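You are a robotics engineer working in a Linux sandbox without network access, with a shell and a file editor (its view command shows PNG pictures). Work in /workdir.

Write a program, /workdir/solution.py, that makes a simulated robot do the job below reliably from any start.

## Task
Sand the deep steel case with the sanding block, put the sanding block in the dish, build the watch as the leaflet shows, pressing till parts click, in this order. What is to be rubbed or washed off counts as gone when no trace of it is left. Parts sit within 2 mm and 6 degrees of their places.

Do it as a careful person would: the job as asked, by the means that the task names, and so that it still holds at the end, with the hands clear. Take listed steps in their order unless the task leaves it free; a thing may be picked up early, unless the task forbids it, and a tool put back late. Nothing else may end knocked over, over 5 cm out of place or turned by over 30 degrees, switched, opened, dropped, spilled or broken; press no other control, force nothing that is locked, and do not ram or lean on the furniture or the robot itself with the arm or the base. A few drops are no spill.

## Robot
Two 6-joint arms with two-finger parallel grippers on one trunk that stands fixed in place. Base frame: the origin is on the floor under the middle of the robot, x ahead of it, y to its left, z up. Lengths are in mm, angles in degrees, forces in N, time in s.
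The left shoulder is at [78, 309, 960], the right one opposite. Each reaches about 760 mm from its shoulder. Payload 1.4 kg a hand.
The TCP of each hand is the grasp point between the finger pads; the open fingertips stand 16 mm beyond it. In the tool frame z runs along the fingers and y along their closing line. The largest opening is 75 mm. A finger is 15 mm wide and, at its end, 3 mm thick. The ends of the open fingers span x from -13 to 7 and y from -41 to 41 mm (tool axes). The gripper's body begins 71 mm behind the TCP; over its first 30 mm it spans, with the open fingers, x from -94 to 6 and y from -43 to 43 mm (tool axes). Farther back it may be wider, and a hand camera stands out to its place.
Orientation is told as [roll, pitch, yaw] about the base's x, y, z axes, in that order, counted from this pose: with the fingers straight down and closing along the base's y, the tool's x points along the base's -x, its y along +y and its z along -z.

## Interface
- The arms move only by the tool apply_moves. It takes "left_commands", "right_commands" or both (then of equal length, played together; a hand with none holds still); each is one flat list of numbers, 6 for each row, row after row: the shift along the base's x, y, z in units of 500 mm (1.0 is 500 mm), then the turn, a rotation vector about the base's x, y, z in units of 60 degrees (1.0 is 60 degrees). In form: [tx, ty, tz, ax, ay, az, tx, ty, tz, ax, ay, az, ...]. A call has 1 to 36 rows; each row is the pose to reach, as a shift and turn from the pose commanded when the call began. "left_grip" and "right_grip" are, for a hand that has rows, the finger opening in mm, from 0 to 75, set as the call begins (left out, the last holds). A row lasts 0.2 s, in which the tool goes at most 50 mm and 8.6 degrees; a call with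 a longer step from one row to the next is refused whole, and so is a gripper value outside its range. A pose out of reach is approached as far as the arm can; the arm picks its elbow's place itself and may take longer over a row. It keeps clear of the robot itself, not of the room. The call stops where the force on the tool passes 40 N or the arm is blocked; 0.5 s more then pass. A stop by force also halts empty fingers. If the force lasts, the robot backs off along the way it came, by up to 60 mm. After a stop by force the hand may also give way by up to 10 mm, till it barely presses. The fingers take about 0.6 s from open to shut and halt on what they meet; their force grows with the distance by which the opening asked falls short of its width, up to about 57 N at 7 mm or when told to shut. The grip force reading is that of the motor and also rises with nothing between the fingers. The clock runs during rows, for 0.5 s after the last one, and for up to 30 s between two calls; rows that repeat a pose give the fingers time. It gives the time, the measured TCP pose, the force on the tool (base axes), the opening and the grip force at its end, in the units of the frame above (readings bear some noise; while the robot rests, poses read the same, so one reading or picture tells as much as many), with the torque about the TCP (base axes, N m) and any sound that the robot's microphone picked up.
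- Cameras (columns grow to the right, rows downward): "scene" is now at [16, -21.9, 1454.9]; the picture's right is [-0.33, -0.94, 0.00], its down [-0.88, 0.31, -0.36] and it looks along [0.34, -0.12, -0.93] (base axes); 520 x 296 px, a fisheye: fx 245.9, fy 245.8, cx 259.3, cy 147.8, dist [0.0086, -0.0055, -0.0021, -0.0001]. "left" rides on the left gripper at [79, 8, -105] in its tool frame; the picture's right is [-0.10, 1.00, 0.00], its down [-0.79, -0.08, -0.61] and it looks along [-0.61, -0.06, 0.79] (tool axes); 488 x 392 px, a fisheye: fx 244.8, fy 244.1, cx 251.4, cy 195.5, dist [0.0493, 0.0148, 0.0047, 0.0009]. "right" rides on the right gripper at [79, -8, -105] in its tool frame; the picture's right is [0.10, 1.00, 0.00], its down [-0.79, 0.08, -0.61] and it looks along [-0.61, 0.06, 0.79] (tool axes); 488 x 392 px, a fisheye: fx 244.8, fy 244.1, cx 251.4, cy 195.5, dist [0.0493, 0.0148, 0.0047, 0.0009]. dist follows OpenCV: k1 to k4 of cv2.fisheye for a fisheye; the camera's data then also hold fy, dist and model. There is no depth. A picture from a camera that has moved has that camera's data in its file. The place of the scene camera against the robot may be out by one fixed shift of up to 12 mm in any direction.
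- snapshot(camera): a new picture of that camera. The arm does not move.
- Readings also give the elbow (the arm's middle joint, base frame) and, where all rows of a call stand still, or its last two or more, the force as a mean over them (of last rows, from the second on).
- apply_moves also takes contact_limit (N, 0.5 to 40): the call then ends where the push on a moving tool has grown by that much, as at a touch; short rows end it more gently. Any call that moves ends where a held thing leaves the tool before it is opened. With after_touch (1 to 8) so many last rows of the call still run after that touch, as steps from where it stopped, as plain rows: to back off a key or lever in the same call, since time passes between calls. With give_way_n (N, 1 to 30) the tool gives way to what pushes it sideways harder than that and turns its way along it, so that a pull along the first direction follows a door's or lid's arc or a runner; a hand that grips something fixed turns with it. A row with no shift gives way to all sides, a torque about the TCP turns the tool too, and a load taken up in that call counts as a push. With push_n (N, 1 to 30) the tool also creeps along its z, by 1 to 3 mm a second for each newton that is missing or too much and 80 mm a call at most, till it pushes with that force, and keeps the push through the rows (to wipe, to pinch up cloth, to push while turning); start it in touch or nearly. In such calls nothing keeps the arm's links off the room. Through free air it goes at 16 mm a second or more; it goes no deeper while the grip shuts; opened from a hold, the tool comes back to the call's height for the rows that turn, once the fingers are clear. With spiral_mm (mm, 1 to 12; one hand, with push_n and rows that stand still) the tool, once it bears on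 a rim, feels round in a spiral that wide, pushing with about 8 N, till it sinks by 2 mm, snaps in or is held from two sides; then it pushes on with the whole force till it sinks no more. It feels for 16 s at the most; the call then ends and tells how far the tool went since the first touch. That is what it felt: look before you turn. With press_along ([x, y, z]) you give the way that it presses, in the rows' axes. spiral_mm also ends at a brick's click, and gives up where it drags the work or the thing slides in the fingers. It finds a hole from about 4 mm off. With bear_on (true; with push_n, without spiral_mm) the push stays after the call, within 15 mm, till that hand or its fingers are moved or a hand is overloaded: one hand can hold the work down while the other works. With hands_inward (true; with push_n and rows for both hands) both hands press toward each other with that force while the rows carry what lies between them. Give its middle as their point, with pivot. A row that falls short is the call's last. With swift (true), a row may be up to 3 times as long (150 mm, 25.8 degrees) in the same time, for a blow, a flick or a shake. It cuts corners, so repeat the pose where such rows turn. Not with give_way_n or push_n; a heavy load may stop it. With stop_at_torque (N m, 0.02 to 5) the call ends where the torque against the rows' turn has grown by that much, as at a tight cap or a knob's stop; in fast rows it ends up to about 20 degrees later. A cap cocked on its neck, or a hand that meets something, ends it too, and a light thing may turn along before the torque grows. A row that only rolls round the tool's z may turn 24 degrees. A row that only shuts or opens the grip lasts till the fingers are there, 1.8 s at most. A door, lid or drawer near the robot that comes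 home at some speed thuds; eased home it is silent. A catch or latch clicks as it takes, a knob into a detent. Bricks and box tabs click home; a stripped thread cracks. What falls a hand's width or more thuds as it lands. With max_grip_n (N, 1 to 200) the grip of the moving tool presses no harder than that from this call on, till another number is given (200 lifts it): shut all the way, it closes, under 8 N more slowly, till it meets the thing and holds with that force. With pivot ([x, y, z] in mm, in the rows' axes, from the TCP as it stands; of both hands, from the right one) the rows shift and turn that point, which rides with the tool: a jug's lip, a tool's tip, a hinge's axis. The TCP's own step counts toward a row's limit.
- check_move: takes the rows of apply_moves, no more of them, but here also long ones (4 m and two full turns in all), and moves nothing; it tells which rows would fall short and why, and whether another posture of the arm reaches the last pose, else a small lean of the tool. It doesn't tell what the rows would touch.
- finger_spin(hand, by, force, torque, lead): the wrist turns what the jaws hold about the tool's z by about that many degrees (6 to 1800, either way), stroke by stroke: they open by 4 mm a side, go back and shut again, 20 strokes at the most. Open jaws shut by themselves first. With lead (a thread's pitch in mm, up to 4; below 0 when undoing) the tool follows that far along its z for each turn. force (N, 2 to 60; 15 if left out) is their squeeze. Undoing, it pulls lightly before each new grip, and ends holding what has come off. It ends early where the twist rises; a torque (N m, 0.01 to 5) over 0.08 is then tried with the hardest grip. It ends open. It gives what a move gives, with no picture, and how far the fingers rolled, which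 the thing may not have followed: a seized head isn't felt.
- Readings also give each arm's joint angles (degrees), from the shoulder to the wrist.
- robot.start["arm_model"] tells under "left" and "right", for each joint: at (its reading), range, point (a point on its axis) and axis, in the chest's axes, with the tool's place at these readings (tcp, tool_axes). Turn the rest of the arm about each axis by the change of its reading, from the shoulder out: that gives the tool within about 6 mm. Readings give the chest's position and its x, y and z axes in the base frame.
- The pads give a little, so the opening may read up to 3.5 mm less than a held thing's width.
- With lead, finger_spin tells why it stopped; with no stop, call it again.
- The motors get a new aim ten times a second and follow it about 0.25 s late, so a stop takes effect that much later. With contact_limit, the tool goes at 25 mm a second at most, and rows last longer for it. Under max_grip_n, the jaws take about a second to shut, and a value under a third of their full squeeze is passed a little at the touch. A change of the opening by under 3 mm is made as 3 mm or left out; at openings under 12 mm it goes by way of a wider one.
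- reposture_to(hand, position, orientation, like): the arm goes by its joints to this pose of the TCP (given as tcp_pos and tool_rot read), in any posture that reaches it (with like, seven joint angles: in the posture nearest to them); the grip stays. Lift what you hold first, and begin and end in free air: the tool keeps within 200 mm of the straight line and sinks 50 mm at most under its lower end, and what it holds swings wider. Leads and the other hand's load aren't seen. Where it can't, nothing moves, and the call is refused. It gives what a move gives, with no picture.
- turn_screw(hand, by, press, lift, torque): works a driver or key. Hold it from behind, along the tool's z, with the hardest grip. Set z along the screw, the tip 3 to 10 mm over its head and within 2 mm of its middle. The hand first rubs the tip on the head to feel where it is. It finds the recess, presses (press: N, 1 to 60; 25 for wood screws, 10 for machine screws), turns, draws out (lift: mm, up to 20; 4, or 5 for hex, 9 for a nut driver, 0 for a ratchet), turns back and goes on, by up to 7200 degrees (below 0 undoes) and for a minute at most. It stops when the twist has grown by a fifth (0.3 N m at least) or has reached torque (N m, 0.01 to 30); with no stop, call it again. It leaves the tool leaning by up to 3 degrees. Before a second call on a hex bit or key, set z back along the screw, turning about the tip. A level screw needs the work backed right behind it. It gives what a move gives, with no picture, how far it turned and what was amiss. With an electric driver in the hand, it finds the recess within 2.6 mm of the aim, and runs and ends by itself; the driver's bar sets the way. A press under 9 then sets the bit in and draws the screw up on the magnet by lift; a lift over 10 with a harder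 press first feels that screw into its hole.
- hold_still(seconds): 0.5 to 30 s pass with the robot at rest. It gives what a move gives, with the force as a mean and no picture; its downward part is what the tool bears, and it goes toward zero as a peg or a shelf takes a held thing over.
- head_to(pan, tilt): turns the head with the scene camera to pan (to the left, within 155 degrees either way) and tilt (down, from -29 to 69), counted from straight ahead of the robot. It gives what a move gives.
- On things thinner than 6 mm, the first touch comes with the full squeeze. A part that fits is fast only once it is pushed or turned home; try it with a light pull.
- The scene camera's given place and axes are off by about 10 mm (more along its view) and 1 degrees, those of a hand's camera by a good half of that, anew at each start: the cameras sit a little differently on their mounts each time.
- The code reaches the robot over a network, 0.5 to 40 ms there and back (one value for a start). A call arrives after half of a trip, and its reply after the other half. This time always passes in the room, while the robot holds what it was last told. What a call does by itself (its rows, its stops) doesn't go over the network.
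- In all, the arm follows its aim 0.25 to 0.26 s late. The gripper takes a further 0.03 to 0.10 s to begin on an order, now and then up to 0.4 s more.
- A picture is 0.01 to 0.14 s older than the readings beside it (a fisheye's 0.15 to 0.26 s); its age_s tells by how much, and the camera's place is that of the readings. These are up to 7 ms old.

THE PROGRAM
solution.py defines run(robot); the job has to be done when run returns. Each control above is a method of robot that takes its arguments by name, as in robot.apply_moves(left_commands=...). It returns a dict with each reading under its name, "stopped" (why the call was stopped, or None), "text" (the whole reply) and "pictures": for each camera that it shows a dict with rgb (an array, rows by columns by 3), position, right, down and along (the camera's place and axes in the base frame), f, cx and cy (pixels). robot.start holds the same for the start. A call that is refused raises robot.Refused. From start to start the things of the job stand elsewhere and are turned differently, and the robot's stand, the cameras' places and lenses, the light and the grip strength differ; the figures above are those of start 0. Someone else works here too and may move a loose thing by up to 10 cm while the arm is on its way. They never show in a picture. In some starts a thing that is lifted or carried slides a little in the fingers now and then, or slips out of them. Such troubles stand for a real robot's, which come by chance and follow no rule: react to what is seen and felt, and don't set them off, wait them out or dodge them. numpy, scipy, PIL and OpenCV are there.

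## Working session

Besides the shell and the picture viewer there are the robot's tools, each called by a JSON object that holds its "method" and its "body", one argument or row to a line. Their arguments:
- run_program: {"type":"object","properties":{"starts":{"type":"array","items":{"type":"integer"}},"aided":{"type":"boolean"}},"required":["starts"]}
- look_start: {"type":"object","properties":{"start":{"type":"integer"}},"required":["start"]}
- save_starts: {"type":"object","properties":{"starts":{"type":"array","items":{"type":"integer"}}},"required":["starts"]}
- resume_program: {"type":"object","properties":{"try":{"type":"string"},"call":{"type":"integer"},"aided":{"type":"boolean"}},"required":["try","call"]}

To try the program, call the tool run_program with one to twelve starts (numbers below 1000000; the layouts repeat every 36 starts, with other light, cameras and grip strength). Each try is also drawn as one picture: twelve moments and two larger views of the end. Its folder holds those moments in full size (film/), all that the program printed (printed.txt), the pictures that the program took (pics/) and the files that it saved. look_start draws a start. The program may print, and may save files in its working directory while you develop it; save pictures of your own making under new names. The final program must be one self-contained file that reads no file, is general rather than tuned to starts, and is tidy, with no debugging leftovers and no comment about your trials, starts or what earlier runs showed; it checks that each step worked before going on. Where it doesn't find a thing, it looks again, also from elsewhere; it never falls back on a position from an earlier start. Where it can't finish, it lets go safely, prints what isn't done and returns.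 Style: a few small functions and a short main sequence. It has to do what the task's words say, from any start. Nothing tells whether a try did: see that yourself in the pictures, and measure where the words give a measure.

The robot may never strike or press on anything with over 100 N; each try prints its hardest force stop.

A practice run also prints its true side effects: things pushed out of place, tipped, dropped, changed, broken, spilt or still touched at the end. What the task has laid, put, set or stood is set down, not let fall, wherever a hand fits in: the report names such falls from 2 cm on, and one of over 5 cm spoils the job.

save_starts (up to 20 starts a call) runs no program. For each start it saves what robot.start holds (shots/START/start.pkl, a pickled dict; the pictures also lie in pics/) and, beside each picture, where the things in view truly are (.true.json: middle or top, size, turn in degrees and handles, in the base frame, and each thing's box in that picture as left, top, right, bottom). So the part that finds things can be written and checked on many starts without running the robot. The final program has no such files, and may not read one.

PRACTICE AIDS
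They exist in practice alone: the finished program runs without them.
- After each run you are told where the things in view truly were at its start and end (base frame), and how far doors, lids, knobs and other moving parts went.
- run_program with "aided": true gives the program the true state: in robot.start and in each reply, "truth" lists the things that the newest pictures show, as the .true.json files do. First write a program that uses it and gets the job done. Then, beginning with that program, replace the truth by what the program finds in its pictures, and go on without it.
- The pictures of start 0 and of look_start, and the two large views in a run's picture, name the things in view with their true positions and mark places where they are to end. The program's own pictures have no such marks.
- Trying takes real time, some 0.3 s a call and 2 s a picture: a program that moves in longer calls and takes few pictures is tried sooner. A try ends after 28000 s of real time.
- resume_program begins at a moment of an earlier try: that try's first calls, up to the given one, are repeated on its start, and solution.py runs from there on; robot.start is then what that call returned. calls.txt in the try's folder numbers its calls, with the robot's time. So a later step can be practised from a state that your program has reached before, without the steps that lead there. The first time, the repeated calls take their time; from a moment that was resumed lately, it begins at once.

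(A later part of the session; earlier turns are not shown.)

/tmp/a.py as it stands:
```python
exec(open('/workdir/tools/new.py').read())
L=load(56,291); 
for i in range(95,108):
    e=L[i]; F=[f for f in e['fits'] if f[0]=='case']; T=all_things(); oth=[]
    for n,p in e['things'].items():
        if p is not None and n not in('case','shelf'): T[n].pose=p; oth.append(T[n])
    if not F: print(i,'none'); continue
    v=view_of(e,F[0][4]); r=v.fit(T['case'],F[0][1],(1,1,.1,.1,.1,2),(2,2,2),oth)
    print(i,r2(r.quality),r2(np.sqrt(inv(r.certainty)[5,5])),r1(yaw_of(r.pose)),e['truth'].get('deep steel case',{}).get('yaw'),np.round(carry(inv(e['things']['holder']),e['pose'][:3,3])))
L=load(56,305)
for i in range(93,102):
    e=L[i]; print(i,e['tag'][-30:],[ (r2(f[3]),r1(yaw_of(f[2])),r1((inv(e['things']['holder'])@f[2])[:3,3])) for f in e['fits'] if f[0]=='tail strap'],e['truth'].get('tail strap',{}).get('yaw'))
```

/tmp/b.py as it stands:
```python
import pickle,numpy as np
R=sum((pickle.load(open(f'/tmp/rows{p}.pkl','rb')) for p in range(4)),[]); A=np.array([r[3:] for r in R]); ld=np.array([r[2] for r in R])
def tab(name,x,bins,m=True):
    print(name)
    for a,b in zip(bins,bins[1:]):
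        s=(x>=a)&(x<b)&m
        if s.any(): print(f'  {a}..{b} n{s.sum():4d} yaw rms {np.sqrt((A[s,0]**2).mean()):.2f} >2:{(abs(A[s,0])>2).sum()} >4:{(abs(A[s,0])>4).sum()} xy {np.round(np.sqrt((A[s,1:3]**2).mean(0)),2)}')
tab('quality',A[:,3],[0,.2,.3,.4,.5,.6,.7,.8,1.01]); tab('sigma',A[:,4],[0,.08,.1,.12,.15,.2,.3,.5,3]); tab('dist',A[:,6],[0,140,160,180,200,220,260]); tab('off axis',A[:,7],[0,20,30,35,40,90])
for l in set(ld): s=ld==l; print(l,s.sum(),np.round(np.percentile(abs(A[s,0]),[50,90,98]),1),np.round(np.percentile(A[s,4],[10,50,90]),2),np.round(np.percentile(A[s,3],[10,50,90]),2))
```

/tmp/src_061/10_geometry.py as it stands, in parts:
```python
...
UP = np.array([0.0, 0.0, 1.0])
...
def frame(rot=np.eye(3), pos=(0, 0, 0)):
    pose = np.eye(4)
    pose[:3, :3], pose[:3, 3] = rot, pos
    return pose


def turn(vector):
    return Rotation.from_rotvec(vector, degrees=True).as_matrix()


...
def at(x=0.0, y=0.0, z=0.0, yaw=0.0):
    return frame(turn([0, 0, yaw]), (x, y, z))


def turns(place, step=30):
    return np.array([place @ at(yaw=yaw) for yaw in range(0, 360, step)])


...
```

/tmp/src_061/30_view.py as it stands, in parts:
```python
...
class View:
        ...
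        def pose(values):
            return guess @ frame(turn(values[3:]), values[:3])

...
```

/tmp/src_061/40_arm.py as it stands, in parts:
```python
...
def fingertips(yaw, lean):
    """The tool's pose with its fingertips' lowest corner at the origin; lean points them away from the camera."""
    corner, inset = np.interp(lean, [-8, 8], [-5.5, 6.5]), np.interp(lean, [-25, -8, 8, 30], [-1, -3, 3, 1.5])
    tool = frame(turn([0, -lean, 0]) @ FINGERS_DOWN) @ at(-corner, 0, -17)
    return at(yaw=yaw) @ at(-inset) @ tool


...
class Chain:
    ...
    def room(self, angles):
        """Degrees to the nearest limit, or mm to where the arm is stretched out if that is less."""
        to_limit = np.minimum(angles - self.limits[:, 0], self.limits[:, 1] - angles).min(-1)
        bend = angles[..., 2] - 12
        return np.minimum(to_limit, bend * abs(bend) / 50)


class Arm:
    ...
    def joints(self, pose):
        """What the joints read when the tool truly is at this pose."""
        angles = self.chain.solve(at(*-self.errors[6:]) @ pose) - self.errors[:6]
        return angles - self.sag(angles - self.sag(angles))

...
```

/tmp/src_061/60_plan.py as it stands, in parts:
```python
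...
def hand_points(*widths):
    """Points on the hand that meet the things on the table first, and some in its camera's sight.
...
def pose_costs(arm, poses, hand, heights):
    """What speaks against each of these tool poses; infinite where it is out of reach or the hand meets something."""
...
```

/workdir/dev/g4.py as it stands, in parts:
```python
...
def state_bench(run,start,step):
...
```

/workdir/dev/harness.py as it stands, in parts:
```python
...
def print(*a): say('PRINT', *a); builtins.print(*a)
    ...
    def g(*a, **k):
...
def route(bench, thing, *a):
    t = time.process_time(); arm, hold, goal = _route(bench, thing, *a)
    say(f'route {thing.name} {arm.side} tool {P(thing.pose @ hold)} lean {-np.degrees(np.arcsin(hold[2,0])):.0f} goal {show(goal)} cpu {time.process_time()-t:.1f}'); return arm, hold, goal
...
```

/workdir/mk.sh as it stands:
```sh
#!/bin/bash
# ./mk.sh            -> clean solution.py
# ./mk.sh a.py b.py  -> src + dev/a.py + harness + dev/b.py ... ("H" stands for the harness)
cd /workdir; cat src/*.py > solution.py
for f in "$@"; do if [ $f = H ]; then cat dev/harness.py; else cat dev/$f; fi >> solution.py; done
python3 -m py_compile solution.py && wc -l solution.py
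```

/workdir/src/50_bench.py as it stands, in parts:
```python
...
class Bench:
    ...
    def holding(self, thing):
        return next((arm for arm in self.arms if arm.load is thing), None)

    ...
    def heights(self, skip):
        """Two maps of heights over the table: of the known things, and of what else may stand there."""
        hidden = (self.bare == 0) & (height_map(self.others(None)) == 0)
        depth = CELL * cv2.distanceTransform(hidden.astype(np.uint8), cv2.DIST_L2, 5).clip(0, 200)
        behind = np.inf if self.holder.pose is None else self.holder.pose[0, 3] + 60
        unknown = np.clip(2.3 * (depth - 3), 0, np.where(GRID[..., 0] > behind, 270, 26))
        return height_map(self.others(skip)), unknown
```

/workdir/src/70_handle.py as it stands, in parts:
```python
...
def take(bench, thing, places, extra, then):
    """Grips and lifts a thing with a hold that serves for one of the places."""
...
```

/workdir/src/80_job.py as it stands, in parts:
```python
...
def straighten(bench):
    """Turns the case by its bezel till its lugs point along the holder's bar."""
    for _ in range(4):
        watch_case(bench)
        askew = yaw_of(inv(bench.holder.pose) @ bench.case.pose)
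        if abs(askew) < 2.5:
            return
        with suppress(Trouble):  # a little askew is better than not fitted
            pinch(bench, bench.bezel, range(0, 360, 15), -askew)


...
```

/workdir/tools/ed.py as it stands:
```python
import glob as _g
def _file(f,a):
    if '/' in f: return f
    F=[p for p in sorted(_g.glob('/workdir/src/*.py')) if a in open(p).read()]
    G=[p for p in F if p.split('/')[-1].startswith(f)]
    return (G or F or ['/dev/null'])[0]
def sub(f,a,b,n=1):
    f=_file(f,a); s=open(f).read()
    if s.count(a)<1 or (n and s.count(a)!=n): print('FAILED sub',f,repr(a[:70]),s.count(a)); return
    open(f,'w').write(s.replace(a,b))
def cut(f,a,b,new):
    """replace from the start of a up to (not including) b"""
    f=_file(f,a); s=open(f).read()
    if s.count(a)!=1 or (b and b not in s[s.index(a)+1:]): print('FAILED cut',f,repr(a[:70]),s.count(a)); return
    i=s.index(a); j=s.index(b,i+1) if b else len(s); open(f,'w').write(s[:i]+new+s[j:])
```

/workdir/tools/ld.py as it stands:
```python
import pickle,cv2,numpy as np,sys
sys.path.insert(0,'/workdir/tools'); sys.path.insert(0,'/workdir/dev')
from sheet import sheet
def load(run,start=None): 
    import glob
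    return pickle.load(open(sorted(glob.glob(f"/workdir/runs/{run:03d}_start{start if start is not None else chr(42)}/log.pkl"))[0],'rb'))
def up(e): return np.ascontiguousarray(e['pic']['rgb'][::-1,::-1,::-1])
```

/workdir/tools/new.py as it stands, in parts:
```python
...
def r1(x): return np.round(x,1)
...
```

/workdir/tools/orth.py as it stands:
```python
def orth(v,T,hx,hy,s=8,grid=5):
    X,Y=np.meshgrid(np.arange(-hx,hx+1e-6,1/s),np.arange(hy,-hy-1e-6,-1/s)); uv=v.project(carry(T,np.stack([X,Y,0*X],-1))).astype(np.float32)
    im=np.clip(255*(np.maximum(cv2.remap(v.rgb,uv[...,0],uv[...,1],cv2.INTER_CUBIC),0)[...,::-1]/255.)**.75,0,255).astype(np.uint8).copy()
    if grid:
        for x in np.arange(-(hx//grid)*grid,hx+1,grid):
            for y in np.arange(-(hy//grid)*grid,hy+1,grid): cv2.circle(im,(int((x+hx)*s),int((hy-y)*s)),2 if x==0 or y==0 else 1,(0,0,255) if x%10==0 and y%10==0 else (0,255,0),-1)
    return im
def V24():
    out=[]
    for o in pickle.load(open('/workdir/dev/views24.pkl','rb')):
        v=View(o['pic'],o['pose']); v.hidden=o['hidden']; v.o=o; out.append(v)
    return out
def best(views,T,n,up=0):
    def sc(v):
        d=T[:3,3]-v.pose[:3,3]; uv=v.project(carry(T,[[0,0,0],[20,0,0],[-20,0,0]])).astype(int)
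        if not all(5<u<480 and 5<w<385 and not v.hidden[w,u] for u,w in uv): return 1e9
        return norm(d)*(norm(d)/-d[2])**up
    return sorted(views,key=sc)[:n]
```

```bash
cd /workdir && ./mk.sh >/dev/null && cat tools/new.py | head -20; cat > dev/re2.py <<'E'
__name__='x'; exec(open('/workdir/dev/g4.py').read())
b=state_bench(69,327,6); g=b.ring; b.parts.append(g); g.pose=b.holder.pose@at(-174.5,-56,0,0)
places=b.case.pose@at(z=g.drop)@turns(g.seat,15); H=b.heights(g); hand=hand_points(g.opening-1,g.width+1)
for arm in b.arms:
    for lean in (14,18,19,20,21,22,25,30,35):
        hold=g.grips[0]@fingertips(0,lean); P=places@hold; Q=g.pose@np.array(g.grips)@fingertips(0,lean)
        f=lambda P:' '.join('   .' if c>99 else f'{c:4.1f}' for c in pose_costs(arm,P,hand,H)[[18,19,20,21,22,23,0,1,2,3,4,5,6]])
        print(arm.side[0],f'{lean:3d}',f(P),'|',f'{pose_costs(arm,Q,hand,H).min():.1f}', r1(arm.chain.room(arm.joints(P)).max()))
E
python3 dev/re2.py
```

```text
import sys,glob; sys.path.insert(0,'/workdir/tools')
from ld import *
for _f in sorted(glob.glob('/workdir/src/*.py')): exec(compile(open(_f).read(),_f,'exec'))
np.set_printoptions(linewidth=200,suppress=True)
def r1(x): return np.round(x,1)
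def r2(x): return np.round(x,2)
exec(open('/workdir/tools/orth.py').read())
def table_gain(rgb):
    c=rgb[:200].reshape(-1,3).astype(float); c=c[c.sum(1)>150]; b=(c[:,2]-c[:,0])/c.sum(1); return TABLE_COLOUR/np.median(c[b>np.percentile(b,75)],0)
def V24():
    out=[]; G={}
    O=pickle.load(open('/workdir/dev/views24.pkl','rb'))
    for o in O: G.setdefault((o['start'],o['side']),[]).append(table_gain(o['pic']['rgb']))
    for o in O:
        v=View(o['pic'],o['pose'],np.median(G[o['start'],o['side']],0)); v.hidden|=o['hidden']; v.o=o; out.append(v)
    return out
def mark(v,thing,pose,others=(),reach=2):
    e,_=v.visible_edges(thing,pose,others)
    if len(e)==0: return
    p,n,s=v.trace(e,pose,reach); q=v.project(carry(pose,e[:,:3])); v.marks=getattr(v,'marks',[])+[(q,(abs(((q-p)*n).sum(1))<.8)&(s>3))]
l  14    .    .    .    .    .    .    .    .    .    .    .    .    . | 0.2 -909.3
l  18    .    .    .    .    .    .    .    .    .    .    .    .    . | 0.7 -909.3
l  19    .    .    .    .    .    .    .    .    .    .    .    .    . | 0.8 4.5
l  20    .    .    .    .    .    .    .    .    .    .    .    .    . | 1.0 9.7
l  21    .    .    .  3.2  2.3  2.7    .    .    .    .    .    .    . | 1.2 14.6
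l  22    .    .    .  2.0  1.6  1.7  2.9    .    .    .    .    .    . | 1.4 19.6
l  25    .    .  2.0  2.0  2.0  2.0  2.0  2.9    .    .    .    .    . | 2.0 34.3
l  30    .  3.4  3.4  3.4  3.4  3.4  3.4  3.4  4.9    .    .    .    . | 3.4 58.6
l  35  6.7  5.1  5.1  5.1  5.1  5.1  5.1  5.1  5.1    .    .    .    . | 5.1 65.8
r  14    .    .    .    .    .    .    .    .    .    .    .    .    . | 0.2 -909.6
r  18    .    .    .    .    .    .    .    .    .    .    .    .    . | 0.7 -909.6
r  19    .    .    .    .    .    .    .    .    .    .    .    .    . | 0.8 -909.6
r  20    .    .    .    .    .    .    .    .    .    .    .    .    . | 1.0 -909.6
r  21    .    .    .    .    .    .    .    .    .    .    .    .    . | 1.2 -909.6
r  22    .    .    .    .    .    .    .    .    .    .    .    .    . | 1.4 -909.6
r  25    .    .    .    .    .    .    .    .    .    .    .    .    . | 2.0 -909.6
r  30    .    .    .    .    .    .    .    .  5.8    .    .    .    . | 3.4 8.9
r  35    .    .    .    .    .    .  6.6  5.1  5.1  5.1  5.1    .    . | 5.1 32.7
```

```bash
cd /workdir && cat > dev/re3.py <<'E'
__name__='x'; exec(open('/workdir/dev/g4.py').read())
seen=set()
for f in sorted(glob.glob('/workdir/runs/0*/states.pkl'))[::-1]:
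    run,st=int(f.split('/')[-2][:3]),int(f.split('start')[1].split('/')[0])
    if run<52 or st%36 in seen or st%36 not in (0,3,4,7,17,19,22,27,18,23,34): continue
    out=[]
    try:
      for step,name in ((5,'ring'),(6,'dial'),(7,'glass'),(8,'bezel'),(9,'buckle'),(10,'tail')):
        b=state_bench(run,st,step); g=getattr(b,name); extra=0.
        if name in('buckle','tail'):
            rolls = np.array([0, 7, -7, 14, -14]); pl=np.array([g.seat @ frame(turn([roll, 0, 0]), abs(roll) / 6 * UP) for roll in rolls]); extra=abs(rolls)/2
        else: pl=g.seat[None] if name=='dial' else turns(g.seat)
        o=[]
        for dx in (0,4,8):
            try:
                arm,hold,goal=route(b,g,at(x=dx)@b.case.pose@at(z=g.drop)@pl,extra)
                o.append(f"{arm.side[0]}{-np.degrees(np.arcsin(hold[2,0])):.0f}{'' if isinstance(goal,int) else 'R'}")
            except Trouble: o.append('X')
        out.append(name[:2]+' '+'/'.join(o))
    except IndexError: continue
    seen.add(st%36); print(f'{st%36:2d}',' | '.join(out),flush=True)
E
time python3 dev/re3.py
```

```text
 4 ri r20/r20/r20 | di r8/r8/r8 | gl r14/r14/r14 | be r8/r8/r8 | bu r8R/r8R/r8R | ta r8/r8/r8
 3 ri l20/l25/l25 | di l25/l25/l25 | gl l25/l25/l25 | be l25/l25/l25 | bu r14R/r14R/r14R | ta r20/r20/r20
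27 ri l25/l25/l25 | di l25/l25/l25 | gl l25/l25/l25 | be l25/l25/l25 | bu l8/l8/l8 | ta r-6/r-6/r-6
22 ri l20/l20/l25 | di l20/l25/l25 | gl l20/l25/l25 | be l20/l25/l25 | bu l2/l2/l-6 | ta r20/r20/r14
17 ri l30/l30/l30 | di l30/l30/l35 | gl l8R/l8R/l8R | be l30/l8R/l8R | bu l14/l14/l2 | ta r2/r2/r-6
 7 ri r8/r8/r8 | di r8/r8/r8 | gl r14/r14/r14 | be r8/r8/r8 | bu r14/r14/r14 | ta r8/r8/r8
 0 ri l8R/r35/r35 | di r30/r30/r30 | gl r30/r30/r30 | be r25/r25/r25 | bu r14/r14/r20 | ta r8/r8/r14
19 ri l2R/l2R/l2R | di r39/l8R/l8R | gl l2R/l2R/l2R | be r25/r25/r25 | bu r20/r20/r20 | ta r2/r2/r8
34 ri l20/l20/l20 | di r8/r8/r8 | gl r20/r20/r20 | be r8/r8/r8 | bu r8R/r8R/r8R | ta r8/r8/r8
real	3m21.155s
user	3m12.424s
sys	0m8.840s
```

```bash
cd /workdir && python3 - <<'E'
exec(open('tools/ed.py').read())
sub('70','''    for _ in range(4):
        if not bench.holding(thing):
            take(bench, thing, base.pose @ places, extra, then)
''','''    for spare_reach in (3, 4, 7, 10):
        if not bench.holding(thing):
            take(bench, thing, at(x=spare_reach) @ base.pose @ places, extra, then)
''')
E
grep -h -B6 "can't reach" runs/069_start315/log.txt | sed 's/  */ /g' | cut -c1-200 | head -12; grep -h -B7 "can't reach" runs/068_start307/log.txt | sed 's/  */ /g' | cut -c1-200 | head -12; P='> take\|> set_aside\|TEXT\|dish ' ./ev 69 305 | head -30 | cut -c1-150
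```

```text
 634.2 look #67 left (-120.3 -106.3 6.2 y0.9 t9.7) holder 0.98 shift [0.1 -0 0.1]
 638.4 grip 0 -> 20.1 drift [0.6 -0.5 -1.1]
 641.1 look #68 left (-113.0 -106.8 21.6 y0.9 t10.0) holder 0.92 shift [-0.1 0.1 -0.1] | load q 0.86 d [-0.4 0.4 -0.1][-0.4 -0.2 -0.5] at (-155.8 -107.4 17.1 y0.4 t0.6) T[-113 -107 14..22 y-179 t4] E[
 641.1 route buckle strap left tool (-115.2 -105.0 37.3 y0.9 t10.0) lean 8 goal 0 cpu 0.1
 641.1 > land left case (0.0 24.4 7.0 y94.0 t0.0) [0.50 1 2] @411
 652.2 look #69 left (-2.6 63.9 47.6 y93.4 t9.8) holder 0.81 shift [1 -1.3 0.8] | load q 0.63 d [-0.8 -0.4 -1.9][-4.4 -0.1 -0.2] at (0.3 20.3 41.1 y92.8 t4.3) T[-2 60 39..50 y-86 t6] E[-0.1 3.0 -2.0 -
 652.2 ! land Trouble("the left arm can't reach")
 652.2 ! fit_strap Trouble("the left arm can't reach")
 652.2 PRINT the left arm can't reach
 410.0 look #32 right (0.8 1.3 44.9 y30.3 t18.6) holder 0.94 shift [-1.5 -0.5 -0.2] | load q 0.77 d [0 -0.3 -0.1][0.3 0.2 -0] at (-2.4 -0.5 39.0 y-89.5 t0.2) T[-4 -1 40..46 y166 t1] E[1.4 0.6 -1.8]
 415.9 arrive [-0.4 -0.7 -2.3] F [-5.3, -1.9, -0.3]
 421.6 arrive [0.6 -0.2 -2.2] F [4.1, 3.2, -1.0]
 426.8 arrive [-1.2 -1.2 -1.5] F [-5.7, -2.3, -1.3]
 427.9 look #33 right (2.3 1.0 37.6 y30.1 t18.7) holder 0.93 shift [-0 -0.1 -1.3] | load q 0.78 d [0.1 -0 0][0.1 0 -0] at (-1.0 -0.8 31.8 y-89.7 t0.2) T[-2 -1 33..38 y166 t1] E[0.8 0.2 -2.0]
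 433.6 arrive [-1.5 -0.6 -0.9] F [-3.4, -1.5, -0.8]
 434.7 look #34 right (0.3 0.9 38.7 y30.5 t18.3) holder 0.93 shift [-2.2 -1 -0.7] | load q 0.82 d [-0.1 -0 0.1][0.1 -0.2 -0] at (-2.9 -0.8 33.0 y-89.3 t0.6) T[-5 -2 35..40 y166 t1] E[1.9 1.2 -1.8]
 434.7 ! land Trouble("the right arm can't reach")
 434.7 ! drop_in Trouble("the right arm can't reach")
 434.7 PRINT the right arm can't reach
== 305
 102.1 detect dish any ok #7 0.94 q 1.00 next [0.59] (9.5 -224.5 0.4 y90.4 t0.6) T[10 -225 0..14 y-90 t0] E[-0.7 0.4 0.6 0.4d]
 102.1 > clear_dish @50
 135.4 > take sanding block 0.00 [] @55
 184.3 > set_aside left (-163.1 -3.9 0 y120 t0.0) @81
 212.6 > take sanding block 0.00 [] @102
 268.4 > land right dish (0 0 4 y-120 t0.0) 3.50 4 @137
 291 detect dish ok #21 0.73 q 0.94 next [] (19.9 -225.7 1.8 y90 t0.8) T[10 -225 0..14 y-90 t0] E[9.8 -0.6 2 -0.0d]
 308.1 detect dish ok #22 0.79 q 1.00 next [] (11.4 -226.1 2 y88.8 t1.0) T[0 -226 0..14 y-91 t0] E[11.3 -0.1 2.2 -0.2d]
 315.2 detect dish ok #23 0.69 q 0.93 next [] (4.3 -226.8 1.6 y88.4 t1.0) T[-2 -226 0..14 y-91 t0] E[6.2 -0.8 1.8 -0.6d]
 322.1 detect dish ok #24 0.71 q 0.94 next [] (3 -224.7 1.4 y88.6 t1.0) T[-2 -226 0..14 y-91 t0] E[4.9 1.3 1.6 -0.4d]
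 337.1 > take movement ring 0.00 [] @185
 456.4 > take dial 0.00 [] @254
 562.1 > take glass 0.00 [] @323
 604 > set_aside left (-163.1 -3.9 0 y-90 t0.0) @349
 634.8 > take glass 0.00 [] @370
 773.4 TEXT ['heard: snap', 'stopped in row 3 (right hand): the arm was blocked (hand on something outside); the commanded pose is now the measured on
 776.1 > take bezel 0.00 [] @466
 883.7 TEXT ['heard: snap', 'stopped in row 3 (left hand): the arm was blocked (hand on something outside); the commanded pose is now the measured one
 897.4 > take buckle strap [0 3.5 3.5 7 7] [] @550
1118.2 TEXT ['heard: snap', 'stopped in row 3 (left hand): the arm was blocked (hand on something outside); the commanded pose is now the measured one
1130.1 > take tail strap [0 3.5 3.5 7 7] [] @703
1319.6 TEXT ['heard: snap', 'stopped in row 3 (right hand): the arm was blocked (hand on something outside); the commanded pose is now the measured on
```

```bash
cd /workdir && ./mk.sh && awk 'length>120' solution.py; python3 -m pyflakes solution.py 2>/dev/null | head; rm -rf /tmp/src_070; cp -r src /tmp/src_070; cp solution.py /tmp/clean_070.py
```

```text
1745 solution.py
```

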